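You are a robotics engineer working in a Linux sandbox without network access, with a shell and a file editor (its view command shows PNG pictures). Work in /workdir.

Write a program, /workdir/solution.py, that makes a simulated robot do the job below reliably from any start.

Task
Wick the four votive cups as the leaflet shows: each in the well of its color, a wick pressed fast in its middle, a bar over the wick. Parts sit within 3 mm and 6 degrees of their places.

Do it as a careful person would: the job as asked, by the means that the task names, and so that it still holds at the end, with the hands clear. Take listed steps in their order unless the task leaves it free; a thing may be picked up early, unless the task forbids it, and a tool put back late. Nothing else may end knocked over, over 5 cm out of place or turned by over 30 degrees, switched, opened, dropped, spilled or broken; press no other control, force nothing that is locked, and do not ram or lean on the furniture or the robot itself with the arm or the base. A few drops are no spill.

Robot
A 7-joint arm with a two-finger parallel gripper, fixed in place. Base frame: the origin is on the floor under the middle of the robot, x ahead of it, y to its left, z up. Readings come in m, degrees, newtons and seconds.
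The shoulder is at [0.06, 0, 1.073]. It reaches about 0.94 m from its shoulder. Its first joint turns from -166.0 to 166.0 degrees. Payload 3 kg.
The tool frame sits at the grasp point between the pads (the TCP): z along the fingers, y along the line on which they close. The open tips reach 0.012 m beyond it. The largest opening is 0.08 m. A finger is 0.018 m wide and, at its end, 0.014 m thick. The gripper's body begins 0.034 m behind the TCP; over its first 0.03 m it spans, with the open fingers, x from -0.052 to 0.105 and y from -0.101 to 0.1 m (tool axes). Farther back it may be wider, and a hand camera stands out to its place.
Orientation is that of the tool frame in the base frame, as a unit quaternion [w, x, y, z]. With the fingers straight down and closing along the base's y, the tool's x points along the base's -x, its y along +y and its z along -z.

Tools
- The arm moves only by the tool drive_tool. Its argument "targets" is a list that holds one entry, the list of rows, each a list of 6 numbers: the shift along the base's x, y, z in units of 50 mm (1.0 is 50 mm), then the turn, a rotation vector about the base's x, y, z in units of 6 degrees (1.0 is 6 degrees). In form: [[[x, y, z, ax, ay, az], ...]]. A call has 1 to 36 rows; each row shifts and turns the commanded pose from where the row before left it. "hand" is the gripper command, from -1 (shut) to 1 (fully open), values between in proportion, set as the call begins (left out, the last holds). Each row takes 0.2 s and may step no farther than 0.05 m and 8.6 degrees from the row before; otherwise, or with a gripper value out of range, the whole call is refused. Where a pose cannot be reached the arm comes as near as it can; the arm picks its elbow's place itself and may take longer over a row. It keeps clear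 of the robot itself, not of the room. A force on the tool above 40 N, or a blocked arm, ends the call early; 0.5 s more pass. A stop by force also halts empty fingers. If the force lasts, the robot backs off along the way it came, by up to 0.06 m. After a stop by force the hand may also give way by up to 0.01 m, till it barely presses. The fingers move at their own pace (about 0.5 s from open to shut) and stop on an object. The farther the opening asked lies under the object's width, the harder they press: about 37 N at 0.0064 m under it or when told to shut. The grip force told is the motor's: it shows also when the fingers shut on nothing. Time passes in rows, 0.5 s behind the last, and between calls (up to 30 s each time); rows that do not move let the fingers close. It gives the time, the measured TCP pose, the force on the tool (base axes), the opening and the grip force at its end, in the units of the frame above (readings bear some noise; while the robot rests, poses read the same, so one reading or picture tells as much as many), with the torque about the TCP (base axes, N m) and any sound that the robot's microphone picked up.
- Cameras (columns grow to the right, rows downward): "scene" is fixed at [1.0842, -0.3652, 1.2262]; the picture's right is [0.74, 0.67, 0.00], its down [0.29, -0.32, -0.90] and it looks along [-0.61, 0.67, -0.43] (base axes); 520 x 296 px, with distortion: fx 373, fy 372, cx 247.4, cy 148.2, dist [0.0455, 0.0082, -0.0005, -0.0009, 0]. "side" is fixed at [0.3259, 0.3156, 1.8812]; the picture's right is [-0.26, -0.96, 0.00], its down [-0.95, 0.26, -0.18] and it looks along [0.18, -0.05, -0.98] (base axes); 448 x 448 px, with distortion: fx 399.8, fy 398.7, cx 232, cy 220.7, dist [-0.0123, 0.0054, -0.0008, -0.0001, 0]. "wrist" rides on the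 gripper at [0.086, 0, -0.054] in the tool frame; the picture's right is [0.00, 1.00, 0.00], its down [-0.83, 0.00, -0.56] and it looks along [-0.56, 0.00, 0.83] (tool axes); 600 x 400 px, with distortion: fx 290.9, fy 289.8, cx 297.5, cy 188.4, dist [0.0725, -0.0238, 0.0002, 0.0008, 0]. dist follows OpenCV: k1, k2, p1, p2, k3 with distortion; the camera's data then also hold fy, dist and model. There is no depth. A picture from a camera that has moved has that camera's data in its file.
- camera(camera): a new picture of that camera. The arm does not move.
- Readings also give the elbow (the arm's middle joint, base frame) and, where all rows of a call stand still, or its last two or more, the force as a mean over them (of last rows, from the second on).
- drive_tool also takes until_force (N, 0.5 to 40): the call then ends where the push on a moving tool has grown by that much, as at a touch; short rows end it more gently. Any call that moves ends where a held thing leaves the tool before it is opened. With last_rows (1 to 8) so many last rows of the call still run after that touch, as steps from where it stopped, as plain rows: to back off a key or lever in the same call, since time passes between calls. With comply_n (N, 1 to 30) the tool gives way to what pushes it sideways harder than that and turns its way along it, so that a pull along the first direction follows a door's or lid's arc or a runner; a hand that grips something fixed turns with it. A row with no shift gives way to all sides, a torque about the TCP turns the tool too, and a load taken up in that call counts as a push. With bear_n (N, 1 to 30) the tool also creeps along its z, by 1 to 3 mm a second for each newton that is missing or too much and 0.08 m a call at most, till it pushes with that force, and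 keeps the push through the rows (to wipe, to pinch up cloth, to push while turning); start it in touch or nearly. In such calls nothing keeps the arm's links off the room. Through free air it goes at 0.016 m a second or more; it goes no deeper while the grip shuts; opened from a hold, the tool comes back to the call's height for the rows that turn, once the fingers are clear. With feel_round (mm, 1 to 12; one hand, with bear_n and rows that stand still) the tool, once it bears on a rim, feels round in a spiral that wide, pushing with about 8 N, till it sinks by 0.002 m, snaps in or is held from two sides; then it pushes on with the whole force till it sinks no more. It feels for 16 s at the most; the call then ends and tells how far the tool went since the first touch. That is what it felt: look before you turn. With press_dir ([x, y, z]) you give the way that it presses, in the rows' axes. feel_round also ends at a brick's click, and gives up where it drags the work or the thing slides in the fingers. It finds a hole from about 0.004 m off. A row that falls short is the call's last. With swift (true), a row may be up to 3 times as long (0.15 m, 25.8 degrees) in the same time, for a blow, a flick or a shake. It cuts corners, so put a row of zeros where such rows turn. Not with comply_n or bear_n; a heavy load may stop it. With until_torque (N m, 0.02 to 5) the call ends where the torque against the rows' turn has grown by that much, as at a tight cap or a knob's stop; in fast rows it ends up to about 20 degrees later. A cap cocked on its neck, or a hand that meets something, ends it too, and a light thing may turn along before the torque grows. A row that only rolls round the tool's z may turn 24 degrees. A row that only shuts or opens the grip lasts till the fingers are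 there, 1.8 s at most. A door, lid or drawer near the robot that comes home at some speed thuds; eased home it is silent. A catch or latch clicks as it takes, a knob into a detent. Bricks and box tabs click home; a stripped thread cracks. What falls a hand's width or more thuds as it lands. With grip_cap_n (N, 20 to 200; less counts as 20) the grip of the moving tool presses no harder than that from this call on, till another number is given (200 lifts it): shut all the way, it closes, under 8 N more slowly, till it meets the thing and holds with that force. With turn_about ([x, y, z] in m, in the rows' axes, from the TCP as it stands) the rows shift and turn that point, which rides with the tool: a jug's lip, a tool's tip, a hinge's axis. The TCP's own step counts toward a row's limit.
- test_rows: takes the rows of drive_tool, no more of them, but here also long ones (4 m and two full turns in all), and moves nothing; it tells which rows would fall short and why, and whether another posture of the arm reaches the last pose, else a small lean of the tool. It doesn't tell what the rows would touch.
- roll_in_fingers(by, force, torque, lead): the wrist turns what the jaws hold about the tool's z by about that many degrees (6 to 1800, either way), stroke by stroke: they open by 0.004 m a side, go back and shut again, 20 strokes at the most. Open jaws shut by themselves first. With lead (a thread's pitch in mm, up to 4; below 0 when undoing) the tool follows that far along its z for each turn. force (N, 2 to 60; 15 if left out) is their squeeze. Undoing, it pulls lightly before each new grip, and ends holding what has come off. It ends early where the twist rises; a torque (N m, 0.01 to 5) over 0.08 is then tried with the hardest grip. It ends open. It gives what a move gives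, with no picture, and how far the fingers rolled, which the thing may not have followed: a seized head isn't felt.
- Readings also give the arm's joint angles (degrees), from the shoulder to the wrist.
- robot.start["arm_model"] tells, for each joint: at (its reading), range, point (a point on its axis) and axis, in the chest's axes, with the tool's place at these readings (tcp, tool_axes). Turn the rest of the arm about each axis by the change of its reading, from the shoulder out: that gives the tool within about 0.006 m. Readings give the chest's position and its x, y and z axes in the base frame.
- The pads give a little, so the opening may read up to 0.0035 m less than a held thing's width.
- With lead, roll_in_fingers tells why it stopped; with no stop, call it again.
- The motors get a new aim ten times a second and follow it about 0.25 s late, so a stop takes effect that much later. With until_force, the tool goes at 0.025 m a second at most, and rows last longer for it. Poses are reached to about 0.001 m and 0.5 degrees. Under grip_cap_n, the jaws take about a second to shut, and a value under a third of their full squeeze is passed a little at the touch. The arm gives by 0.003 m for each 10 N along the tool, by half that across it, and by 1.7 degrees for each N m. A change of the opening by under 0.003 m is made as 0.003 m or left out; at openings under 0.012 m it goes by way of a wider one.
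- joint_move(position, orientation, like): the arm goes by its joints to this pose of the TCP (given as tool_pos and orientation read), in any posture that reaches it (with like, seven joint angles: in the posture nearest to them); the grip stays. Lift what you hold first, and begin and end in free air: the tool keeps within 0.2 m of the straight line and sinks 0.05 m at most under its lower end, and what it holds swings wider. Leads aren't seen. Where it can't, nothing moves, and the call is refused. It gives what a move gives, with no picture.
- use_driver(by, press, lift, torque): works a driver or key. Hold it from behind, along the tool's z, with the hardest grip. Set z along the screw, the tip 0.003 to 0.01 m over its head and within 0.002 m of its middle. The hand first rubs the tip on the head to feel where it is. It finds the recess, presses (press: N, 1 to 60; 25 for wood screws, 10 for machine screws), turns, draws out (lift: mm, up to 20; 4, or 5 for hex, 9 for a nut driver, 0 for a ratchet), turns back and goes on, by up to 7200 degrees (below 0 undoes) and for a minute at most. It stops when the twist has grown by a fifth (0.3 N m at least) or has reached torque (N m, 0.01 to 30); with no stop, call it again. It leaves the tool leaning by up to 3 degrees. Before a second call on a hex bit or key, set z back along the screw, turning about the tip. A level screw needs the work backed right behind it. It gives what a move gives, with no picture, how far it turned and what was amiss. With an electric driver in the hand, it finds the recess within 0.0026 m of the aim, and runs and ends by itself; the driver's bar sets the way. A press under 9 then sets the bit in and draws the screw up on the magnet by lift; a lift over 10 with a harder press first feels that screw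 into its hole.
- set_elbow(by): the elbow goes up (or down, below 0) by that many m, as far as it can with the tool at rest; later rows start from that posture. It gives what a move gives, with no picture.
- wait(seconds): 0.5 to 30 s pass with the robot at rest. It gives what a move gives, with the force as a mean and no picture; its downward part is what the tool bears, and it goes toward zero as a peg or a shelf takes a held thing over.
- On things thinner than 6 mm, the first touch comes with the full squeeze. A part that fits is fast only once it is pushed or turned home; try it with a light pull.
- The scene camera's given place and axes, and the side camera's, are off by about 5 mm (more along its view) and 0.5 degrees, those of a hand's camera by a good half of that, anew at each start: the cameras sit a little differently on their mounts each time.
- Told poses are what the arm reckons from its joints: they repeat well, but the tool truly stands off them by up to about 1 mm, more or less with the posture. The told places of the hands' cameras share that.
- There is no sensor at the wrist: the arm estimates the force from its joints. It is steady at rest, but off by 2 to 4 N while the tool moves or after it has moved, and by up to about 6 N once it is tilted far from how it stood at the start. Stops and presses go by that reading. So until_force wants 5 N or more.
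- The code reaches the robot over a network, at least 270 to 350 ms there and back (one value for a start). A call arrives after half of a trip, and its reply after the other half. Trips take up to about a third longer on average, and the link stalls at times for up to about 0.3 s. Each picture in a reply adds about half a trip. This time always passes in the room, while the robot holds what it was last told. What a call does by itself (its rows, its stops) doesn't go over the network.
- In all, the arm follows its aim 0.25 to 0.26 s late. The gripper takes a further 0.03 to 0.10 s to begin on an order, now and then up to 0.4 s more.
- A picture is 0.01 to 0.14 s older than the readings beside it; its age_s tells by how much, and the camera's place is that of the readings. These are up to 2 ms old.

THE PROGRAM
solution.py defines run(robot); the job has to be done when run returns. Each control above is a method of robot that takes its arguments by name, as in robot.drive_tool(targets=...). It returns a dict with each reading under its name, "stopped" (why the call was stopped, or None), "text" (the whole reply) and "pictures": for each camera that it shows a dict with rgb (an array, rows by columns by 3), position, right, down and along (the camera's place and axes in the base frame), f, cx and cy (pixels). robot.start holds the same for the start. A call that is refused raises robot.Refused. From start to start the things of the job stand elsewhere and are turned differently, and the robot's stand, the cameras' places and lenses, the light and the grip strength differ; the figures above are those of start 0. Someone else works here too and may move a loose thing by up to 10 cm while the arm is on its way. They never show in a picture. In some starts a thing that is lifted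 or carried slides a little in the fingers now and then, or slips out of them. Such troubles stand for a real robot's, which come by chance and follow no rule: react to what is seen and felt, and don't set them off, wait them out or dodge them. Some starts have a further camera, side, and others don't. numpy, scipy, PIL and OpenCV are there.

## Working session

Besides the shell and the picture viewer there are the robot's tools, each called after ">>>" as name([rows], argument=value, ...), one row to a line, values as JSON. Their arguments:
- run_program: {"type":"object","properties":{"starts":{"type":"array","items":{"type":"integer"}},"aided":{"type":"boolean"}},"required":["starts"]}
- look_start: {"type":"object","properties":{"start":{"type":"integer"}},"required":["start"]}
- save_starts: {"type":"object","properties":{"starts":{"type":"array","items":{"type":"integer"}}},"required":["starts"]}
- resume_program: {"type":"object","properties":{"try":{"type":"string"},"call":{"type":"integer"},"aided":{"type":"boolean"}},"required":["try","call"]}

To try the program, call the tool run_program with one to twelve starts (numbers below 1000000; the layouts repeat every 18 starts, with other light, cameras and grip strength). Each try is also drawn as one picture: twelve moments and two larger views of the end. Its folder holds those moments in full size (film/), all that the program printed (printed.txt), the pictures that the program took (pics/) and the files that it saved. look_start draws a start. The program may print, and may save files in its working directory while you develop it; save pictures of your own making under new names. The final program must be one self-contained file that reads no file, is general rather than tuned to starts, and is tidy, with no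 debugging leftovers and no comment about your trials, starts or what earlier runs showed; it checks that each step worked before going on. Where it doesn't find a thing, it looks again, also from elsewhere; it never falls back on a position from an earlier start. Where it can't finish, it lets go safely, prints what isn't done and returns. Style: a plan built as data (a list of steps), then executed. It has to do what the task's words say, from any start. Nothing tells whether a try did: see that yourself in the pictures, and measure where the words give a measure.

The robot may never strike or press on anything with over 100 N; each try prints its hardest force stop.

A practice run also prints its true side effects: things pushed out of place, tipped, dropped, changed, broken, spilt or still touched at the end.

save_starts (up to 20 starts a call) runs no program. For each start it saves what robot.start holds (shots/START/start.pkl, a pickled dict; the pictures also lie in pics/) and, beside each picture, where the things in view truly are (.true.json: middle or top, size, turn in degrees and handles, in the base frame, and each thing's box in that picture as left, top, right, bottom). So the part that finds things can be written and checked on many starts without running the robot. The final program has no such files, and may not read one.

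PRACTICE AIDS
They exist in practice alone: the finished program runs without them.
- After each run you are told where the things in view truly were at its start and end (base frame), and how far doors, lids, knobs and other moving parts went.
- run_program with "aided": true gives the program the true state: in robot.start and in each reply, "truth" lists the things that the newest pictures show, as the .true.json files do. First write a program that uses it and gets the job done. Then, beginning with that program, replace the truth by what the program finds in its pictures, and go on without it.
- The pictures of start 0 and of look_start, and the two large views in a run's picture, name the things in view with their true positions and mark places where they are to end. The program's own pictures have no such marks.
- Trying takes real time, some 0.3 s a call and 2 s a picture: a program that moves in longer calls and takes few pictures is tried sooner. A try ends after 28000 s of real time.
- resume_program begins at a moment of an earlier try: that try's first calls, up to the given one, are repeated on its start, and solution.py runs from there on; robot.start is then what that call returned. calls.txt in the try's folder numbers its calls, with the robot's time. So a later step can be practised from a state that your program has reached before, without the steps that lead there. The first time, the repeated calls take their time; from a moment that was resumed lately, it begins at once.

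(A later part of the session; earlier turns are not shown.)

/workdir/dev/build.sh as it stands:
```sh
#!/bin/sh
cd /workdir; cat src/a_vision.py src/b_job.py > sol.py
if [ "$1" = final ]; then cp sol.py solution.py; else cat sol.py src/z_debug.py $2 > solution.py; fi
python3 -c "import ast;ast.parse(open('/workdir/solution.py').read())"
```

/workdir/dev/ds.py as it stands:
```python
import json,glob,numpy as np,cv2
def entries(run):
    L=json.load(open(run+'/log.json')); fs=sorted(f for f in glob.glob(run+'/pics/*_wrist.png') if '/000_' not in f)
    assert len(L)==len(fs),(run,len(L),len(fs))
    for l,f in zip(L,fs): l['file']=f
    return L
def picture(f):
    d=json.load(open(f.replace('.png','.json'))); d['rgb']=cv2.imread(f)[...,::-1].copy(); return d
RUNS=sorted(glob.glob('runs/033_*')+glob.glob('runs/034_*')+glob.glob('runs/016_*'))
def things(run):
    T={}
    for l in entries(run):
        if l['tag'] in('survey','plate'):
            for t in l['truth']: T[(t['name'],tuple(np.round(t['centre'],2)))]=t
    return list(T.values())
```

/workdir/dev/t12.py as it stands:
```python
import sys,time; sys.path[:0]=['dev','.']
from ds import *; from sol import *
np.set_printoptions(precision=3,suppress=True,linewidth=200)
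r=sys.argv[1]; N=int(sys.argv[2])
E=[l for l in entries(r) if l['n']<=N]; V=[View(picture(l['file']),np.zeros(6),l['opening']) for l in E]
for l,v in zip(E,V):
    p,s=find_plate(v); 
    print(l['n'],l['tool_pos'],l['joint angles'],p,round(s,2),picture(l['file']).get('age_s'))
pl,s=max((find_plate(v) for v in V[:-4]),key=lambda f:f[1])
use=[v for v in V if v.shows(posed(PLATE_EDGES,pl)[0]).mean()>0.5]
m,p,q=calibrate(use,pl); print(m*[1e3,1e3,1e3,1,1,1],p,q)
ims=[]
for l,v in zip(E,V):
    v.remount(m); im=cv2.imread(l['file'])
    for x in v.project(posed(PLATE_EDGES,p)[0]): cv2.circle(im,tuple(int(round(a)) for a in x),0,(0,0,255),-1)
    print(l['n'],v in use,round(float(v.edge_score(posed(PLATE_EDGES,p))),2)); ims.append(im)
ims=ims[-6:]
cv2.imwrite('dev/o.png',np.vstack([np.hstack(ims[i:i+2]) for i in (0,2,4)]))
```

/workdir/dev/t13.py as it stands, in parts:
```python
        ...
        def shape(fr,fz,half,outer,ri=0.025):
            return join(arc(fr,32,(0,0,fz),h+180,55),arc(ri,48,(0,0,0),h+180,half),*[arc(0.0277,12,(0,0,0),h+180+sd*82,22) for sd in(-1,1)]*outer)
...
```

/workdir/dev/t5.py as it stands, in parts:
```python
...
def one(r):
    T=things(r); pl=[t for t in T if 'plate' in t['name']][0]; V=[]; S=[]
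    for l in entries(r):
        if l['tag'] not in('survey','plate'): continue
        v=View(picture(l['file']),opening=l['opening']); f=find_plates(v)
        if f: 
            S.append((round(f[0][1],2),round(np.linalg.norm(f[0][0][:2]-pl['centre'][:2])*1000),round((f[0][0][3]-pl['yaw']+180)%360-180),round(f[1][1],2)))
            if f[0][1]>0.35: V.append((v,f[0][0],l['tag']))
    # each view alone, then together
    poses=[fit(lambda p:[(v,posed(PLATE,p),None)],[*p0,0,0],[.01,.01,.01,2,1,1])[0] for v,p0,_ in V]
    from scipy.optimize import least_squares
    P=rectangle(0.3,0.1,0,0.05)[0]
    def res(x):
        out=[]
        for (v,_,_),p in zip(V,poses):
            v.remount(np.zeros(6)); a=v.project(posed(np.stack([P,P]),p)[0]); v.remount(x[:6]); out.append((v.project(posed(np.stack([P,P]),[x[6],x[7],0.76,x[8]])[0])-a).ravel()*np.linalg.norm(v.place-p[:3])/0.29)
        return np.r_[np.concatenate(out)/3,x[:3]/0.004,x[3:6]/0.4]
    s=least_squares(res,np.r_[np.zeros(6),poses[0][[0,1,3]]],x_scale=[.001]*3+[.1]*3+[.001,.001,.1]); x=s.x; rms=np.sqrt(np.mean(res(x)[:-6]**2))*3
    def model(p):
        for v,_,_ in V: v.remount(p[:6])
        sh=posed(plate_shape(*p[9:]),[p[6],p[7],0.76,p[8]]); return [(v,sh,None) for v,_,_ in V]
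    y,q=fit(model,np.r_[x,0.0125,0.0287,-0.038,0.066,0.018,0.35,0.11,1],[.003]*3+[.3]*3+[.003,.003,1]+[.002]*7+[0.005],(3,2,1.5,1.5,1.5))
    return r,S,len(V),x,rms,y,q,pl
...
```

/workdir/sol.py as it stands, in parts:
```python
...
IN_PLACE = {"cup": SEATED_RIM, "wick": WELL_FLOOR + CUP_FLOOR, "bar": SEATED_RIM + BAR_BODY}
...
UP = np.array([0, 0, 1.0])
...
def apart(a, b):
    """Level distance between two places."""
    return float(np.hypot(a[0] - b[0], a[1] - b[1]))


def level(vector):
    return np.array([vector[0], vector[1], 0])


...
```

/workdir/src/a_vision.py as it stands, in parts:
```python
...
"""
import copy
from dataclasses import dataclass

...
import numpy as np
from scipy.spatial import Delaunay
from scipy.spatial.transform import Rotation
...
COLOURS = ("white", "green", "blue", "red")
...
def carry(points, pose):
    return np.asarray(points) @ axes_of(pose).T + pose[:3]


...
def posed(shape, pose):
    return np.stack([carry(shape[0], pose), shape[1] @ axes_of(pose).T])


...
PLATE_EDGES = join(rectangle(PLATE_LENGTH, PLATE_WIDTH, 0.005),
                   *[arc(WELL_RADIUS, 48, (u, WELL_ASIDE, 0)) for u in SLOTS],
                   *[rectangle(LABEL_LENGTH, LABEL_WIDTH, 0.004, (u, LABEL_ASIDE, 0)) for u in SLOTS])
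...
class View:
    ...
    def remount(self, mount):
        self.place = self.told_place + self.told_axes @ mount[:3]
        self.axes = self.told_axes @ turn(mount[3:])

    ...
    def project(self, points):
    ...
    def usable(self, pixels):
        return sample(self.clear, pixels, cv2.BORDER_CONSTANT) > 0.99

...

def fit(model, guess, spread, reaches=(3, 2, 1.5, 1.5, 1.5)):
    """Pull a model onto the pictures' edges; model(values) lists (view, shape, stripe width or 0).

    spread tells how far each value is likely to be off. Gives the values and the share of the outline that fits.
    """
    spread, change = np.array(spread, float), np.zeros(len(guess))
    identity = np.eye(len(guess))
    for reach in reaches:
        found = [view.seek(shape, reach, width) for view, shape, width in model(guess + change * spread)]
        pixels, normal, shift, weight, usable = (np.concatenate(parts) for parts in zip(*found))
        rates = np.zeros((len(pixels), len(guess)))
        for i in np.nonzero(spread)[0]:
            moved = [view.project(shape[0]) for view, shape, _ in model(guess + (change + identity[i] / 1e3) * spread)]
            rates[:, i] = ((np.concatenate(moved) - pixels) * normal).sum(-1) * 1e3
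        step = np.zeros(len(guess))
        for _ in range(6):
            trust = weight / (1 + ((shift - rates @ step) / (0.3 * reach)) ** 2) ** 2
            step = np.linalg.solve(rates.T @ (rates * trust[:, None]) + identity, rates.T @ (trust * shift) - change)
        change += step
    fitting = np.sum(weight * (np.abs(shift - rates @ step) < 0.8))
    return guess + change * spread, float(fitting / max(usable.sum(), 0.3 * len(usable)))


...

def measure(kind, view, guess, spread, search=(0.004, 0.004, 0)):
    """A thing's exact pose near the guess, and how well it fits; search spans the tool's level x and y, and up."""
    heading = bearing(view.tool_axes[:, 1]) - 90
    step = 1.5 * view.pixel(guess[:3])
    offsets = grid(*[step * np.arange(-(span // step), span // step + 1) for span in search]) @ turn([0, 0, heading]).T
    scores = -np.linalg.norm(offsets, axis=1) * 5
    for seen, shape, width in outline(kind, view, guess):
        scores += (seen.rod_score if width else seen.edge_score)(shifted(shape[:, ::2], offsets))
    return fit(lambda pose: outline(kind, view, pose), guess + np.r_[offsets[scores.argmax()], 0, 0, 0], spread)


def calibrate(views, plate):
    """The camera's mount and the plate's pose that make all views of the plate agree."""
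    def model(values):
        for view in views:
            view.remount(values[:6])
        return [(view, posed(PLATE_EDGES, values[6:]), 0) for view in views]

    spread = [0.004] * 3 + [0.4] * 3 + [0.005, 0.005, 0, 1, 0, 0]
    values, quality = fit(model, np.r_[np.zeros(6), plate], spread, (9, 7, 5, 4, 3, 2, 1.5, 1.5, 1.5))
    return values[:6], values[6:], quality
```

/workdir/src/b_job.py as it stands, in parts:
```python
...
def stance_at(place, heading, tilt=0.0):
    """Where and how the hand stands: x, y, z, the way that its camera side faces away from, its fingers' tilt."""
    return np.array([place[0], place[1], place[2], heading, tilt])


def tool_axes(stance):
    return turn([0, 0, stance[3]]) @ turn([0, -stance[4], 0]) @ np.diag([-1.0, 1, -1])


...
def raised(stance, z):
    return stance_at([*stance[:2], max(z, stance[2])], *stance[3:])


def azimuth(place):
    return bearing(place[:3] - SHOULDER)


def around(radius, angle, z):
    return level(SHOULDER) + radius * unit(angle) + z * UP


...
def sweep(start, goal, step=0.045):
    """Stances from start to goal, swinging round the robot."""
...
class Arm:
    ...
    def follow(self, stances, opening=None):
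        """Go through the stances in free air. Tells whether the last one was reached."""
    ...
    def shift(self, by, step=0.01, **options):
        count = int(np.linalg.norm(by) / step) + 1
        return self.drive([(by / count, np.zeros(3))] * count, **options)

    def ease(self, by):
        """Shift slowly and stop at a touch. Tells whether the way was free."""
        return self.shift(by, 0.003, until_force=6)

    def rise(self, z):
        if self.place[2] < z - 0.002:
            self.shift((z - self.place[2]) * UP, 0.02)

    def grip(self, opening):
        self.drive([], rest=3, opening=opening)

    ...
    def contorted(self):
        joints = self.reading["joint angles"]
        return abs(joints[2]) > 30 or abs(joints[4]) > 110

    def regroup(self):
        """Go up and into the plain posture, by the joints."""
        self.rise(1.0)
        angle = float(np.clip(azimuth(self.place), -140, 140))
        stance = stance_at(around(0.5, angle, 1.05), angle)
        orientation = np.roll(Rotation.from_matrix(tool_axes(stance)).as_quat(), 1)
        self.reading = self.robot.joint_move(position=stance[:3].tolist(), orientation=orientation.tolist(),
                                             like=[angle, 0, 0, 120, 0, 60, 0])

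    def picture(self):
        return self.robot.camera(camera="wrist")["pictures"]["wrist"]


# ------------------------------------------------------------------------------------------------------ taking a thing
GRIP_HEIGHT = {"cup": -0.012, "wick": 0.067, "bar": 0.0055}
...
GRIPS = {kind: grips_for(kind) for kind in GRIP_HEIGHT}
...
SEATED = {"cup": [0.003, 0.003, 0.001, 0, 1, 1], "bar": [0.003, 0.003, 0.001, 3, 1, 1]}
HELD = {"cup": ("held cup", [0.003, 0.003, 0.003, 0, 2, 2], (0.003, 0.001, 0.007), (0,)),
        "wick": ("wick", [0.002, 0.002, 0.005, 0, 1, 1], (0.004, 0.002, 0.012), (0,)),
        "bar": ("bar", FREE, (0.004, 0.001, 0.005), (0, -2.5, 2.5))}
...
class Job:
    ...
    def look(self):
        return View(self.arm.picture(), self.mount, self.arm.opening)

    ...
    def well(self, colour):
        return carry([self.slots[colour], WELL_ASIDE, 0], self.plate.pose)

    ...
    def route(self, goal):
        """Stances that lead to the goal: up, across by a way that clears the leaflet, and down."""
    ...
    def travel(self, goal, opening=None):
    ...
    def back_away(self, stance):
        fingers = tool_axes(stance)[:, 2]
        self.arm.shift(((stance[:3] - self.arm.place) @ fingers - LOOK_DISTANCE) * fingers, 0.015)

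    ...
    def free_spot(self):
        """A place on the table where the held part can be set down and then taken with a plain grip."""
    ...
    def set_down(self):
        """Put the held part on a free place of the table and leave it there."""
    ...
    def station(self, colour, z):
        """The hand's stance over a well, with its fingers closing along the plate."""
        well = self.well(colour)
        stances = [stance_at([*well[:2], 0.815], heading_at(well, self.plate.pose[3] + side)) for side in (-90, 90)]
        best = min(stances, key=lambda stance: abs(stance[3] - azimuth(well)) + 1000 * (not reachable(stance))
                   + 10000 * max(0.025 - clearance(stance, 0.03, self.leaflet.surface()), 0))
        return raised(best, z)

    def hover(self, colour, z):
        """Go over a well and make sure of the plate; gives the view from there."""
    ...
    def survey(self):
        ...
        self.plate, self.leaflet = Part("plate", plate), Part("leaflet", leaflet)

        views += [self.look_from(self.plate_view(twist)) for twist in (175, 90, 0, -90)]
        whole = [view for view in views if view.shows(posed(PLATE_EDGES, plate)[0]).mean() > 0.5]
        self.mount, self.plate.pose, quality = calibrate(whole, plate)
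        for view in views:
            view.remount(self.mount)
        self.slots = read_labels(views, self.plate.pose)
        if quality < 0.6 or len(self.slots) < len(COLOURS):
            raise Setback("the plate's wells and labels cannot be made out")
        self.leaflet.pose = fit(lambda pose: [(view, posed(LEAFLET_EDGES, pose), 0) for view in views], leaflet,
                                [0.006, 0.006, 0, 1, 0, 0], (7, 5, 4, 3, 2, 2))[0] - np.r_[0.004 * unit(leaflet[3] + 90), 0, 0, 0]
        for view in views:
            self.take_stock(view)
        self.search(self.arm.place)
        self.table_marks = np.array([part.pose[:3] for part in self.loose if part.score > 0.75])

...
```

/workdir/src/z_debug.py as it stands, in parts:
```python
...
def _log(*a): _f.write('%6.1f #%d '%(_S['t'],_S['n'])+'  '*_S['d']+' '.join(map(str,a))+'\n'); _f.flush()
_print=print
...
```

View /workdir/dev/o.png

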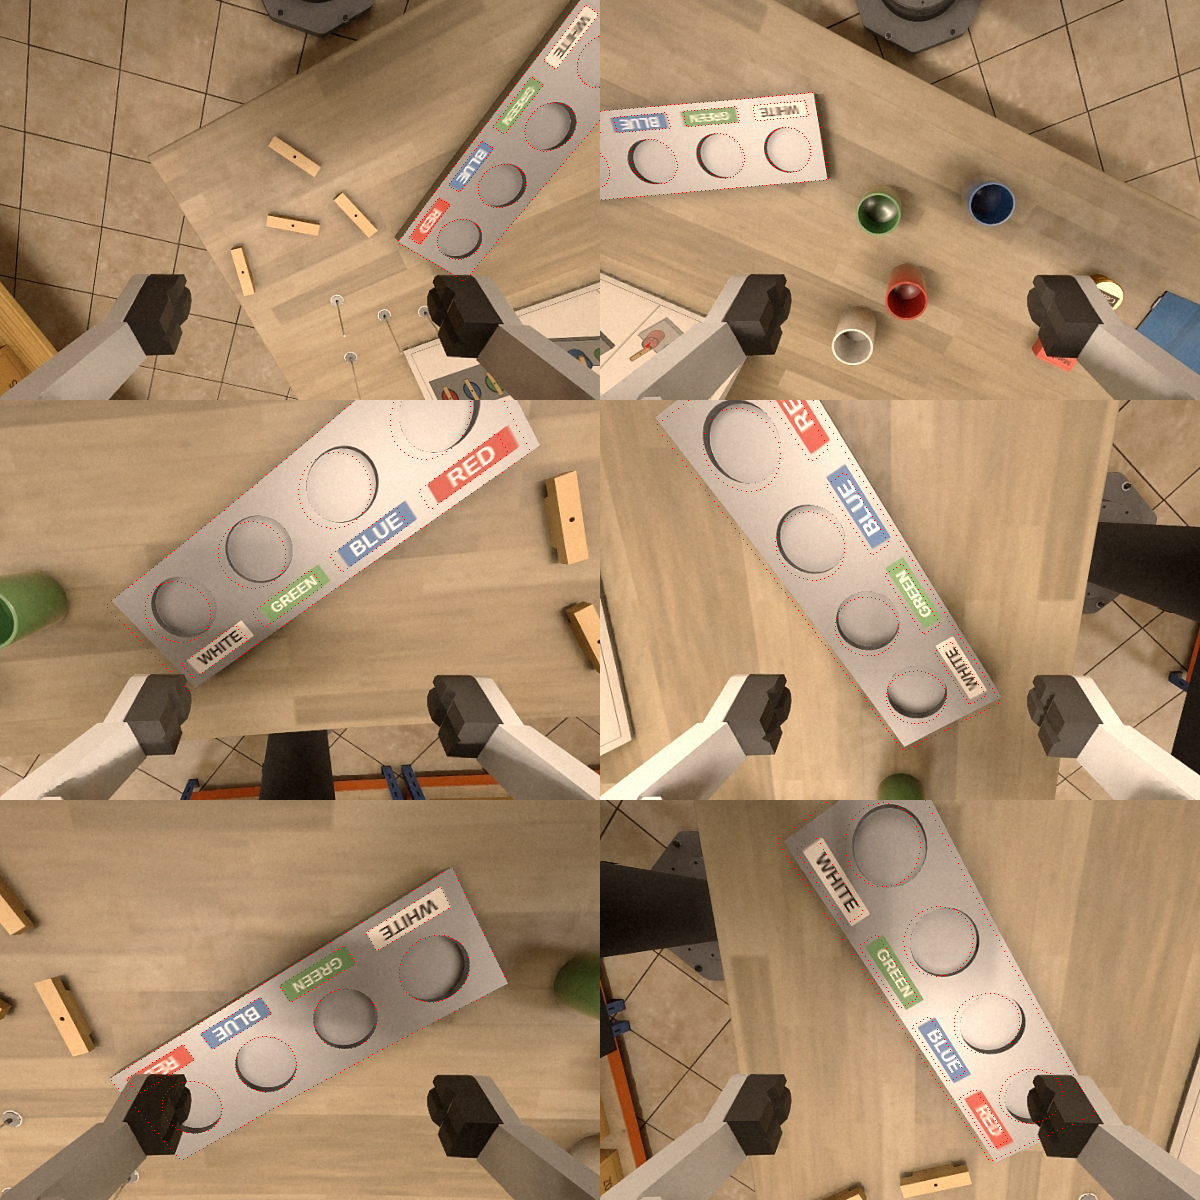

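```bash
cd /workdir && grep -h calibrate runs/037*/out.txt | cut -c1-170; python3 - <<'EOF'
import sys; sys.path[:0]=['dev','.']
from ds import *
E={l['n']:l for l in entries('runs/037_start72')}
ims=[cv2.resize(cv2.imread(E[n]['file'])[130:400,170:430],None,fx=2,fy=2,interpolation=cv2.INTER_CUBIC) for n in (282,286,292)]
cv2.imwrite('dev/o.png',np.hstack(ims))
EOF
sed -n 286,293p runs/037_start72/calls.txt; grep -h "press_and_pull ->" runs/037_start72/out.txt | awk '{printf "%s ",substr($NF,1,1)}'; for s in 80 85 86; do echo; grep -h "press_and_pull ->" runs/037_start$s/out.txt | awk '{printf "%s ",substr($NF,1,1)}'; done
```

```text
  54.1 #24   calibrate 8 ([0.0001 0.0009 0.0003 0.0616 0.1297 0.2619],[ 0.6016  0.4073  0.76   94.0493  0.      0.    ],0.9165)
  54.2 #24   calibrate 8 ([ 0.0023  0.0016  0.0027 -0.0668 -0.1574  0.2457],[   0.1641    0.5884    0.76   -165.2737    0.        0.    ],0.9018)
  40.7 #19   calibrate 8 ([ 0.001  -0.0011  0.0041 -0.547  -0.6158 -0.4042],[ 0.0659  0.6022  0.76   32.1566  0.      0.    ],0.6343)
  42.4 #20   calibrate 8 ([-0.0022 -0.0027 -0.0072 -0.0024  0.0379 -0.3653],[ 0.431   0.4844  0.76   45.6304  0.      0.    ],0.9349)
  44.0 #21   calibrate 8 ([-0.0012 -0.001  -0.0015 -0.2032  0.019   0.3025],[  0.3146   0.5088   0.76   -94.384    0.       0.    ],0.9291)
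286 506.3 s camera
287 508.6 s drive_tool
288 510.7 s drive_tool
289 512.6 s drive_tool
290 513.9 s drive_tool
291 515.0 s drive_tool
292 515.5 s camera
293 519.1 s drive_tool
F F F T F F F F F F T F F F F F T F F T 
F F T F F F F F F F F F F F F F F F F F F F F F F F F F F F F F F F F F F F F F F F F F F F F F F F F F F F F F F F F T F F T F F F F F F F F F F F F F F F F F F F F F F F F F F F F F T 
F T T F F F T 
F F F T T F T T 
```

View /workdir/dev/o.png

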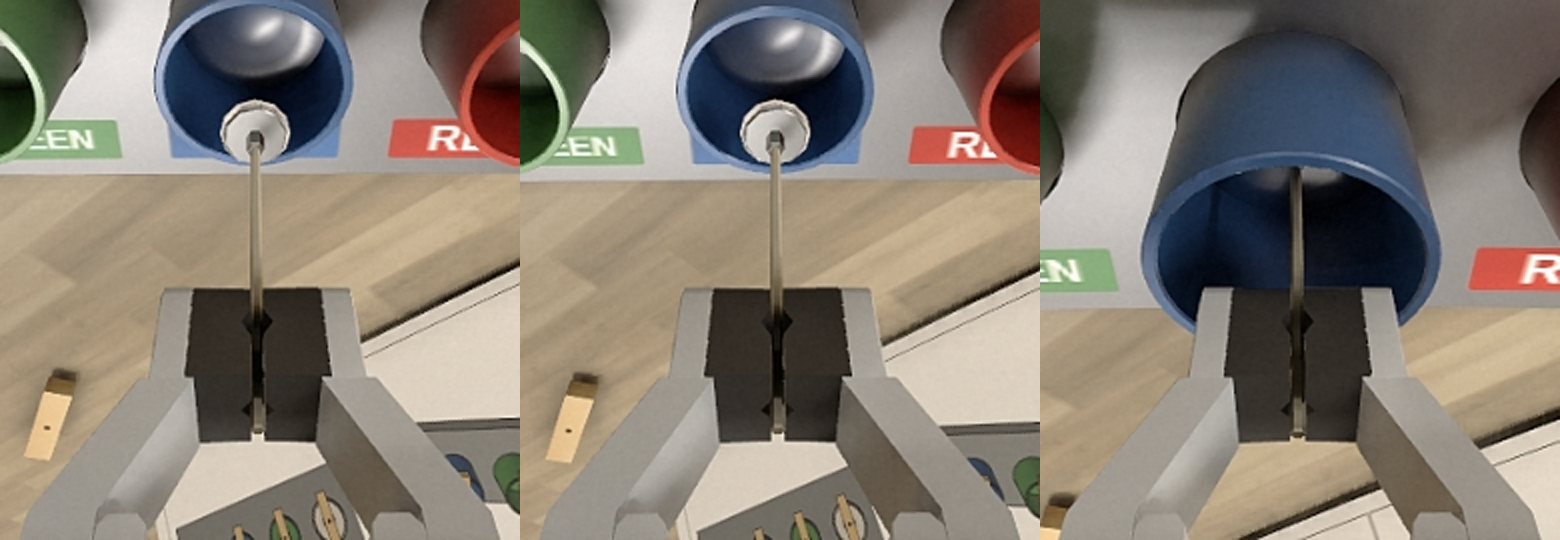

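```bash
cd /workdir && python3 - <<'EOF'
import re
a=open('src/a_vision.py').read()
i=a.index('def calibrate(')
a=a[:i]+'''def calibrate(views, plate):
    """The camera's mount and the plate's pose that make all views of the plate agree, and how well they do."""
    def model(values):
        for view in views:
            view.remount(values[:6])
        return [(view, posed(PLATE_EDGES, values[6:]), 0) for view in views]

    def misses(change):
        pixels = [view.project(shape[0]) for view, shape, _ in model(guess + change * spread)]
        return np.r_[np.concatenate([(now - mark)[view.usable(mark)][::8].ravel()
                                     for view, now, mark in zip(views, pixels, marks)]), change]

    guess = np.r_[np.zeros(6), plate]
    spread = np.array([0.004] * 3 + [0.4] * 3 + [0.005, 0.005, 0, 1, 0, 0])
    alone = [measure("plate", view, plate, [0.005, 0.005, 0.005, 1, 0.5, 0.5], (0.022, 0.022, 0), (6, 4, 3, 2, 2))[0]
             for view, _, _ in model(guess)]
    marks = [view.project(carry(PLATE_EDGES[0], pose)) for view, pose in zip(views, alone)]
    rough = guess + least_squares(misses, np.zeros(12), loss="cauchy").x * spread
    values, quality = fit(model, rough, spread, (4, 3, 2, 1.5, 1.5, 1.5))
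    return values[:6], values[6:], quality
'''
a=a.replace('from scipy.spatial import Delaunay','from scipy.optimize import least_squares\nfrom scipy.spatial import Delaunay')
a=a.replace('def measure(kind, view, guess, spread, search=(0.004, 0.004, 0)):','def measure(kind, view, guess, spread, search=(0.004, 0.004, 0), reaches=CLOSE_REACHES):')
a=a.replace('np.r_[offsets[scores.argmax()], 0, 0, 0], spread)','np.r_[offsets[scores.argmax()], 0, 0, 0], spread, reaches)')
a=a.replace('def fit(model, guess, spread, reaches=(3, 2, 1.5, 1.5, 1.5)):','CLOSE_REACHES = (3, 2, 1.5, 1.5, 1.5)\n\n\ndef fit(model, guess, spread, reaches=CLOSE_REACHES):')
open('src/a_vision.py','w').write(a)
b=open('src/b_job.py').read()
b=b.replace('return abs(joints[2]) > 30 or abs(joints[4]) > 110','return abs(joints[2]) > 70 or abs(joints[4]) > 120')
old=b[b.index('    def regroup(self):'):b.index('    def picture(self):')]
new='''    def regroup(self):
        """Go up and, if the joints find a way, into the plain posture."""
        self.rise(1.0)
        for radius, z, swing in ((0.5, 1.05, 0), (0.45, 1.15, 0), (0.55, 1.1, -15), (0.55, 1.1, 15), (0.4, 1.05, -30)):
            angle = float(np.clip(azimuth(self.place), -120, 120)) + swing
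            stance = stance_at(around(radius, angle, z), angle)
            orientation = np.roll(Rotation.from_matrix(tool_axes(stance)).as_quat(), 1)
            with contextlib.suppress(self.robot.Refused):
                self.reading = self.robot.joint_move(position=stance[:3].tolist(), orientation=orientation.tolist(),
                                                     like=[angle, 0, 0, 120, 0, 60, 0])
                return

'''
b=b.replace(old,new)
b=b.replace('"wick": ("wick", [0.002, 0.002, 0.005, 0, 1, 1], (0.004, 0.002, 0.012), (0,))','"wick": ("wick", [0.0007, 0.001, 0.005, 0, 0.5, 0.5], (0.001, 0.001, 0.012), (0,))')
b=b.replace('if quality < 0.6 or len(self.slots) < len(COLOURS):','if quality < 0.75 or len(self.slots) < len(COLOURS):')
open('src/b_job.py','w').write(b)
a=open('src/a_vision.py').read().replace('import copy\n','import contextlib\nimport copy\n'); open('src/a_vision.py','w').write(a)
EOF
sh dev/build.sh; python3 dev/t12.py runs/037_start80 19 | tail -11; python3 dev/t9.py 2>&1 | grep -v "^ " | cut -c1-200
```

```text
19 [0.0613, 0.5582, 0.9316] [115.6, 16.3, -31.5, 121.8, 36.8, 52.5, 60.2] [ 0.065  0.609  0.76  31.902  0.     0.   ] 0.56 0.028
[-2.32   1.328  4.531 -0.488 -0.589 -0.002] [ 0.069  0.604  0.76  31.74   0.     0.   ] 0.9012187013492475
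2 False 0.31
4 True 0.76
6 True 0.81
8 True 0.61
10 True 0.55
13 True 0.77
15 True 0.74
17 True 0.72
19 True 0.7
20 0.77 8 0.91 [-0.03  0.2   0.15  0.03  0.01  0.05] wgbr leaf 0.94 0.65 [1.8  7.02 0.  ] 0.4 [0.34 0.53 0.85] 
37 0.72 7 0.94 [ 0.04  0.11  0.15  0.02 -0.01  0.01] wgbr leaf 0.95 0.85 [0.68 3.03 0.  ] 0.2 [0.37 0.62 0.77] 
21 0.58 6 0.92 [ 0.29  0.36  0.05  0.07 -0.04 -0.14] wgbr leaf 0.98 0.65 [-0.88  7.16  0.  ] -0.3 [0.27 0.55 0.58] 
38 0.78 7 0.9 [-0.02 -0.03 -0.06 -0.01  0.   -0.01] wgbr leaf 0.96 0.51 [1.11 4.34 0.  ] 0.2 [0.34 0.66 0.73] 
36 0.65 7 0.81 [ 0.01 -0.41  0.5  -0.08  0.   -0.05] wgbr leaf 0.95 0.64 [-0.83  5.99  0.  ] -0.3 [0.33 0.65 0.74] 
40 0.65 7 0.92 [-0.03 -0.12 -0.19 -0.02  0.01 -0.  ] wgbr leaf 0.94 0.84 [-0.58  3.74  0.  ] -0.2 [0.35 0.63 0.93] 
41 0.8 7 0.9 [ 0.05 -0.02  0.05 -0.   -0.01  0.01] wgbr leaf 0.96 0.66 [-0.36  3.85  0.  ] -0.1 [0.34 0.71 0.78] 
44 0.82 7 0.9 [-0.   -0.11 -0.16 -0.02 -0.    0.  ] wgbr leaf 0.96 0.69 [0.35 6.18 0.  ] -0.5 [0.39 0.67 0.74] 
42 0.74 7 0.9 [ 0.04 -0.07 -0.17 -0.02 -0.01  0.  ] wgbr leaf 0.89 0.65 [-0.37  4.21  0.  ] 0.4 [0.35 0.63 0.74] 
45 0.78 7 0.88 [-0.01  0.07  0.14  0.01 -0.    0.02] wgbr leaf 0.96 0.65 [-3.61  4.65  0.  ] -0.4 [0.36 0.64 0.76] 
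43 0.81 7 0.9 [-0.01 -0.04 -0.66 -0.01  0.   -0.01] wgbr leaf 0.96 0.53 [-0.65  4.58  0.  ] 0.2 [0.31 0.67 0.72] 
46 0.83 7 0.95 [-0.06 -0.16 -0.23 -0.03  0.01 -0.01] wgbr leaf 0.95 0.76 [10.42  3.55  0.  ] -0.1 [0.41 0.72 0.83] 
47 0.7 8 0.91 [-0.2   0.21 -0.09  0.05  0.04  0.  ] wgbr leaf 0.96 0.8 [-0.04  2.99  0.  ] -0.4 [0.36 0.72 0.85] 
50 0.82 7 0.95 [-0.04 -0.21 -0.38 -0.04  0.01  0.01] wgbr leaf 0.96 0.56 [1.45 5.16 0.  ] 0.3 [0.35 0.7  0.82] 
48 0.62 8 0.85 [ 0.08  0.35 -0.65  0.05 -0.02  0.01] wgbr leaf 0.9 0.51 [2.56 6.16 0.  ] 0.6 [0.33 0.64 1.  ] 
51 0.82 7 0.9 [-0.    0.03  0.31  0.    0.    0.01] wgbr leaf 0.96 0.56 [-1.66  5.62  0.  ] 0.2 [0.37 0.69 0.85] 
52 0.8 7 0.82 [-0.57 -0.01 -1.46 -0.02  0.11  0.02] wgbr leaf 0.95 0.7 [0.63 4.16 0.  ] -0.5 [0.37 0.64 0.68] 
49 0.85 7 0.84 [-0.1  -0.55 -0.43 -0.12  0.01 -0.  ] wgbr leaf 0.96 0.56 [-4.43  5.67  0.  ] -0.3 [0.34 0.64 0.69] 
53 0.72 7 0.93 [ 0.02  0.06 -0.32  0.01 -0.01 -0.  ] wgbr leaf 0.95 0.6 [-0.06  4.69  0.  ] -0.5 [0.36 0.64 0.73] 
```

```bash
cd /workdir && sed -i 's/if quality < 0.75 or len(self.slots)/if quality < 0.7 or len(self.slots)/' src/b_job.py && cat > dev/probe.py <<'EOF'


# ---- dev end probe
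_init=Job.__init__
def _init2(self,robot): _init(self,robot); _S['job']=self
Job.__init__=_init2
def _tn(name,p):
    ts=sorted((t for t in _S['truth'] if name in t['name']),key=lambda t:apart(t['centre'],p)); return ts[0] if ts else None
def _probe():
    j=_S['job']; a=j.arm; res=[]
    for c in COLOURS:
        if 'bar' not in j.placed[c]: continue
        j.hover(c,0.885); w=_tn('wick',j.well(c)); b=_tn('bar',j.well(c)); cu=_tn('cup',j.well(c))
        _log('END',c,'cup',cu['centre'],cu['tilt'],'wick',w['centre'],w['tilt'],'bar',b['centre'],b['tilt'])
        j.travel(j.station(c,0.86),0.03); p=measure('bar',j.look(),j.placed[c]['bar'].pose,SEATED['bar'])[0]
        a.shift(level(p[:3])+(IN_PLACE['bar']+GRIP_HEIGHT['bar'])*UP-a.place,0.008); a.grip(0); a.shift(0.03*UP,0.002)
        j.held=j.placed[c].pop('bar'); j.held_grip=GRIPS['bar'][0]; j.held.pose[3]=a.stance[3]; j.set_down()
        j.travel(j.station(c,0.87),0.072); a.shift(level(j.well(c))+0.802*UP-a.place,0.01); a.grip(0); a.shift(0.03*UP,0.005); a.rise(0.93)
        j.held=j.placed[c].pop('cup'); j.placed[c].pop('wick'); j.held_grip=GRIPS['cup'][0]
        az=azimuth(a.place); s=stance_at(around(0.5,az,0.98),az); a.follow(j.route(s)); a.follow(sweep(s,stance_at(s,az,46))); j.look()
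        cu=_tn(c,a.place); w=_tn('wick',a.place); ok=abs(cu['tilt']-w['tilt'])<6; res.append(ok); _log('PROBE',c,ok,cu['tilt'],w['tilt'])
        a.follow(sweep(a.stance,s))
        laid=j.free_spot(); st=j.held_grip.stance(laid); st[2]+=0.010; j.travel(raised(st,st[2]+0.02)); a.ease(st[:3]-a.place); j.held=None; a.grip(0.076); j.back_away(st); j.loose.append(laid)
    _print('PROBE',res)
_run2=_run
def _run(robot):
    _run2(robot); _probe()
EOF
sh dev/build.sh x dev/probe.py
```

```text
(no output)
```

>>> run_program(starts=[76,80,74,83,84,88], aided=true)

```text
start 76: the program ran to its end; ended at 985 s after 518 calls; force stops 1, the hardest at 40 N; side effects: none; picture: runs/038_start76/film.png
truly, at the start (base frame, m): pouring plate middle [0.012, 0.654, 0.75], turned 1.0 degrees; white votive cup middle [-0.153, 0.51, 0.766], turned 112.0 degrees; votive wick middle [0.274, 0.728, 0.777], turned 17.0 degrees; centering bar middle [0.361, 0.532, 0.747], turned 109.0 degrees; green votive cup middle [0.261, 0.593, 0.766], turned -113.0 degrees; votive wick middle [0.299, 0.528, 0.777], turned -14.0 degrees; centering bar middle [0.389, 0.724, 0.747], turned 25.0 degrees; blue votive cup middle [-0.056, 0.419, 0.766], turned 61.0 degrees; votive wick middle [0.439, 0.579, 0.777], turned 26.0 degrees; centering bar middle [0.433, 0.412, 0.747], turned 128.0 degrees; red votive cup middle [0.1, 0.507, 0.766], turned -19.0 degrees; votive wick middle [0.534, 0.517, 0.777], turned 75.0 degrees; centering bar middle [0.543, 0.405, 0.747], turned 93.0 degrees; sealed travel tin middle [-0.42, 0.49, 0.75], turned 0.0 degrees
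truly, at the end (base frame, m): pouring plate middle [0.012, 0.654, 0.75], turned 1.0 degrees; white votive cup middle [-0.058, 0.434, 0.766], turned 7.0 degrees; votive wick middle [0.386, 0.503, 0.783], turned -87.0 degrees; centering bar middle [-0.144, 0.531, 0.747], turned 66.0 degrees; green votive cup middle [0.291, 0.521, 0.766], turned -112.0 degrees; votive wick middle [-0.058, 0.434, 0.783], turned -62.0 degrees; centering bar middle [0.165, 0.499, 0.747], turned 25.0 degrees; blue votive cup middle [0.296, 0.616, 0.766], turned 25.0 degrees; votive wick middle [0.29, 0.521, 0.783], turned -93.0 degrees; centering bar middle [0.452, 0.603, 0.747], turned 23.0 degrees; red votive cup middle [0.387, 0.503, 0.766], turned -135.0 degrees; votive wick middle [0.296, 0.615, 0.783], turned 68.0 degrees; centering bar middle [0.089, 0.509, 0.747], turned 104.0 degrees; leaflet middle [0.252, 0.874, 0.873], turned -2.0 degrees
truly, parts that move: blue mailer right inner wall turns from 90 (shut) to 0 (open) degrees: 0 at the start, 0 to 0 on the way, 0 at the end
All four cups are wicked.
PROBE [False, False, True, False]

start 80: the program ran to its end; ended at 1398 s after 743 calls; force stops 0; side effects: none; picture: runs/038_start80/film.png
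truly, at the start (base frame, m): pouring plate middle [0.07, 0.605, 0.75], turned 32.0 degrees; white votive cup middle [-0.237, 0.749, 0.766], turned 43.0 degrees; votive wick middle [0.256, 0.78, 0.777], turned -15.0 degrees; centering bar middle [0.282, 0.592, 0.747], turned 105.0 degrees; green votive cup middle [-0.187, 0.563, 0.766], turned -122.0 degrees; votive wick middle [0.312, 0.759, 0.777], turned -26.0 degrees; centering bar middle [0.319, 0.481, 0.747], turned 119.0 degrees; blue votive cup middle [-0.305, 0.489, 0.766], turned 6.0 degrees; votive wick middle [0.389, 0.803, 0.777], turned -4.0 degrees; centering bar middle [0.366, 0.565, 0.747], turned -38.0 degrees; red votive cup middle [-0.272, 0.654, 0.766], turned 6.0 degrees; votive wick middle [0.365, 0.705, 0.777], turned -20.0 degrees; centering bar middle [0.463, 0.595, 0.747], turned -104.0 degrees
truly, at the end (base frame, m): pouring plate middle [0.069, 0.605, 0.75], turned 32.0 degrees; white votive cup middle [-0.267, 0.642, 0.766], turned 9.0 degrees; votive wick middle [0.376, 0.547, 0.784], turned -119.0 degrees; centering bar middle [-0.145, 0.628, 0.747], turned 149.0 degrees; green votive cup middle [0.306, 0.481, 0.766], turned 117.0 degrees; votive wick middle [0.305, 0.481, 0.783], turned -96.0 degrees; centering bar middle [0.285, 0.589, 0.747], turned 129.0 degrees; blue votive cup middle [0.377, 0.546, 0.766], turned -114.0 degrees; votive wick middle [0.453, 0.603, 0.783], turned 2.0 degrees; centering bar middle [0.319, 0.672, 0.747], turned 13.0 degrees; red votive cup middle [0.453, 0.603, 0.766], turned -108.0 degrees; votive wick middle [-0.267, 0.642, 0.784], turned -45.0 degrees; centering bar middle [-0.213, 0.536, 0.747], turned -72.0 degrees
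truly, parts that move: blue mailer right inner wall turns from 90 (shut) to 0 (open) degrees: 0 at the start, 0 to 0 on the way, 0 at the end
All four cups are wicked.
PROBE [True, False, True, False]

start 74: the program ran to its end; ended at 884 s after 490 calls; force stops 0; side effects: none; picture: runs/038_start74/film.png
truly, at the start (base frame, m): pouring plate middle [0.31, 0.586, 0.75], turned -139.0 degrees; white votive cup middle [0.185, 0.658, 0.766], turned -85.0 degrees; votive wick middle [0.48, 0.448, 0.777], turned 171.0 degrees; centering bar middle [0.407, 0.47, 0.747], turned 150.0 degrees; green votive cup middle [0.11, 0.576, 0.766], turned 19.0 degrees; votive wick middle [0.541, 0.441, 0.777], turned 87.0 degrees; centering bar middle [0.617, 0.508, 0.747], turned -142.0 degrees; blue votive cup middle [0.028, 0.644, 0.766], turned 163.0 degrees; votive wick middle [0.721, 0.342, 0.777], turned -60.0 degrees; centering bar middle [0.67, 0.463, 0.747], turned -103.0 degrees; red votive cup middle [0.109, 0.736, 0.766], turned 79.0 degrees; votive wick middle [0.693, 0.29, 0.777], turned -7.0 degrees; centering bar middle [0.518, 0.128, 0.747], turned 28.0 degrees
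truly, at the end (base frame, m): pouring plate middle [0.31, 0.586, 0.75], turned -139.0 degrees; white votive cup middle [0.483, 0.468, 0.766], turned -173.0 degrees; votive wick middle [0.482, 0.468, 0.783], turned 106.0 degrees; centering bar middle [0.516, 0.149, 0.747], turned 78.0 degrees; green votive cup middle [0.098, 0.719, 0.766], turned -78.0 degrees; votive wick middle [0.097, 0.719, 0.783], turned 83.0 degrees; centering bar middle [0.168, 0.681, 0.747], turned 60.0 degrees; blue votive cup middle [0.092, 0.599, 0.766], turned 137.0 degrees; votive wick middle [0.573, 0.461, 0.783], turned -90.0 degrees; centering bar middle [0.323, 0.405, 0.747], turned -60.0 degrees; red votive cup middle [0.574, 0.461, 0.766], turned -46.0 degrees; votive wick middle [0.092, 0.598, 0.783], turned -10.0 degrees; centering bar middle [0.394, 0.462, 0.747], turned 122.0 degrees; leaflet middle [0.562, 0.796, 0.873], turned -46.0 degrees
truly, parts that move: blue mailer right inner wall turns from 90 (shut) to 0 (open) degrees: 0 at the start, 0 to 0 on the way, 0 at the end
All four cups are wicked.
PROBE [False, False, False, False]

start 83: the program ran to its end; ended at 1030 s after 570 calls; force stops 0; side effects: none; picture: runs/038_start83/film.png
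truly, at the start (base frame, m): pouring plate middle [0.128, 0.572, 0.75], turned -6.0 degrees; white votive cup middle [-0.071, 0.416, 0.766], turned -59.0 degrees; votive wick middle [0.335, 0.539, 0.777], turned 8.0 degrees; centering bar middle [0.312, 0.434, 0.747], turned -142.0 degrees; green votive cup middle [-0.122, 0.599, 0.766], turned -139.0 degrees; votive wick middle [0.413, 0.54, 0.777], turned -149.0 degrees; centering bar middle [0.369, 0.45, 0.747], turned 90.0 degrees; blue votive cup middle [-0.252, 0.621, 0.766], turned 95.0 degrees; votive wick middle [0.384, 0.703, 0.777], turned 6.0 degrees; centering bar middle [0.474, 0.659, 0.747], turned -62.0 degrees; red votive cup middle [0.131, 0.432, 0.766], turned -148.0 degrees; votive wick middle [0.394, 0.629, 0.777], turned 15.0 degrees; centering bar middle [0.476, 0.377, 0.747], turned 91.0 degrees
truly, at the end (base frame, m): pouring plate middle [0.128, 0.572, 0.75], turned -6.0 degrees; white votive cup middle [-0.079, 0.428, 0.766], turned -156.0 degrees; votive wick middle [0.386, 0.64, 0.784], turned 53.0 degrees; centering bar middle [0.419, 0.555, 0.747], turned -26.0 degrees; green votive cup middle [0.301, 0.418, 0.766], turned -105.0 degrees; votive wick middle [0.3, 0.417, 0.783], turned -114.0 degrees; centering bar middle [0.034, 0.449, 0.747], turned -164.0 degrees; blue votive cup middle [0.395, 0.461, 0.766], turned -49.0 degrees; votive wick middle [0.394, 0.462, 0.783], turned -90.0 degrees; centering bar middle [0.13, 0.446, 0.747], turned -103.0 degrees; red votive cup middle [0.387, 0.641, 0.766], turned -171.0 degrees; votive wick middle [-0.079, 0.428, 0.783], turned -52.0 degrees; centering bar middle [-0.125, 0.571, 0.747], turned 36.0 degrees; leaflet middle [0.124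, 0.81, 0.873], turned 8.0 degrees
truly, parts that move: blue mailer right inner wall turns from 90 (shut) to 0 (open) degrees: 0 at the start, 0 to 0 on the way, 0 at the end
bar on the green cup: the bar slipped out of the fingers
All four cups are wicked.
PROBE [True, False, False, False]

start 84: the program ran to its end; ended at 870 s after 491 calls; force stops 0; side effects: none; picture: runs/038_start84/film.png
truly, at the start (base frame, m): pouring plate middle [0.016, 0.619, 0.75], turned -79.0 degrees; white votive cup middle [-0.274, 0.671, 0.766], turned 142.0 degrees; votive wick middle [0.156, 0.679, 0.777], turned 160.0 degrees; centering bar middle [0.273, 0.581, 0.747], turned -15.0 degrees; green votive cup middle [-0.153, 0.484, 0.766], turned 32.0 degrees; votive wick middle [0.261, 0.635, 0.777], turned 6.0 degrees; centering bar middle [0.251, 0.496, 0.747], turned 56.0 degrees; blue votive cup middle [-0.309, 0.47, 0.766], turned -48.0 degrees; votive wick middle [0.317, 0.661, 0.777], turned 14.0 degrees; centering bar middle [0.345, 0.546, 0.747], turned 102.0 degrees; red votive cup middle [-0.169, 0.577, 0.766], turned -145.0 degrees; votive wick middle [0.362, 0.657, 0.777], turned -164.0 degrees; centering bar middle [0.438, 0.592, 0.747], turned 46.0 degrees
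truly, at the end (base frame, m): pouring plate middle [0.016, 0.619, 0.75], turned -79.0 degrees; white votive cup middle [0.263, 0.628, 0.766], turned -4.0 degrees; votive wick middle [0.261, 0.629, 0.783], turned 41.0 degrees; centering bar middle [0.035, 0.579, 0.806], turned 11.0 degrees; green votive cup middle [0.02, 0.663, 0.778], turned -62.0 degrees; votive wick middle [0.02, 0.663, 0.796], turned -49.0 degrees; centering bar middle [-0.136, 0.453, 0.747], turned 55.0 degrees; blue votive cup middle [0.036, 0.579, 0.778], turned -173.0 degrees; votive wick middle [0.054, 0.495, 0.796], turned -49.0 degrees; centering bar middle [0.053, 0.495, 0.806], turned 11.0 degrees; red votive cup middle [0.053, 0.495, 0.778], turned 121.0 degrees; votive wick middle [0.036, 0.579, 0.795], turned -169.0 degrees; centering bar middle [-0.166, 0.588, 0.747], turned 30.0 degrees; sealed travel tin middle [-0.52, 0.54, 0.75], turned 0.0 degrees; match pack middle [-0.52, 0.65, 0.748], turned 0.0 degrees
truly, parts that move: blue mailer right inner wall turns from 90 (shut) to 0 (open) degrees: 0 at the start, 0 to 0 on the way, 0 at the end
white cup: the cup does not sit right in the fingers
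wick in the red cup: the wick slipped out of the fingers
All four cups are wicked.
 j.set_down()
                                                                                            ~~~~~~~~~~^^
  File "solution.py", line 1343, in g
    try: r=f(self,*a,**k)
           ~^^^^^^^^^^^^^
  File "solution.py", line 998, in set_down
    self.travel(raised(stance, stance[2] + 0.02))
    ~~~~~~~~~~~^^^^^^^^^^^^^^^^^^^^^^^^^^^^^^^^^^
  File "solution.py", line 886, in travel
    self.check_hold()
    ~~~~~~~~~~~~~~~^^
  File "solution.py", line 900, in check_hold
    raise Setback(f"the {kind} slipped out of the fingers")
<run_path>.Setback: the bar slipped out of the fingers

start 88: the program ran to its end; ended at 866 s after 466 calls; force stops 1, the hardest at 40 N; side effects: vt cup red is still touched; picture: runs/038_start88/film.png
truly, at the start (base frame, m): pouring plate middle [0.029, 0.636, 0.75], turned -20.0 degrees; white votive cup middle [-0.184, 0.426, 0.766], turned -134.0 degrees; votive wick middle [0.292, 0.631, 0.777], turned -153.0 degrees; centering bar middle [0.317, 0.711, 0.747], turned 36.0 degrees; green votive cup middle [0.182, 0.433, 0.766], turned -7.0 degrees; votive wick middle [0.336, 0.575, 0.777], turned 3.0 degrees; centering bar middle [0.318, 0.517, 0.747], turned 19.0 degrees; blue votive cup middle [-0.071, 0.46, 0.766], turned 106.0 degrees; votive wick middle [0.438, 0.499, 0.777], turned -75.0 degrees; centering bar middle [0.34, 0.431, 0.747], turned 116.0 degrees; red votive cup middle [-0.336, 0.619, 0.766], turned -125.0 degrees; votive wick middle [0.436, 0.629, 0.777], turned 145.0 degrees; centering bar middle [0.42, 0.429, 0.747], turned 89.0 degrees
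truly, at the end (base frame, m): 
truly, parts that move: blue mailer right inner wall turns from 90 (shut) to 0 (open) degrees: 0 at the start, 0 to 0 on the way, 0 at the end
bar on the green cup: the bar slipped out of the fingers
All four cups are wicked.
Traceback (most recent call last):
  File "solution.py", line 1387, in run
    try: _run(_R(robot))
         ~~~~^^^^^^^^^^^
  File "solution.py", line 1416, in _run
    _run2(robot); _probe()
                  ~~~~~~^^
  File "solution.py", line 1410, in _probe
    cu=_tn(c,a.place); w=_tn('wick',a.place); ok=abs(cu['tilt']-w['tilt'])<6; res.append(ok); _log('PROBE',c,ok,cu['tilt'],w['tilt'])
                                                     ~~^^^^^^^^
TypeError: 'NoneType' object is not subscriptable
```

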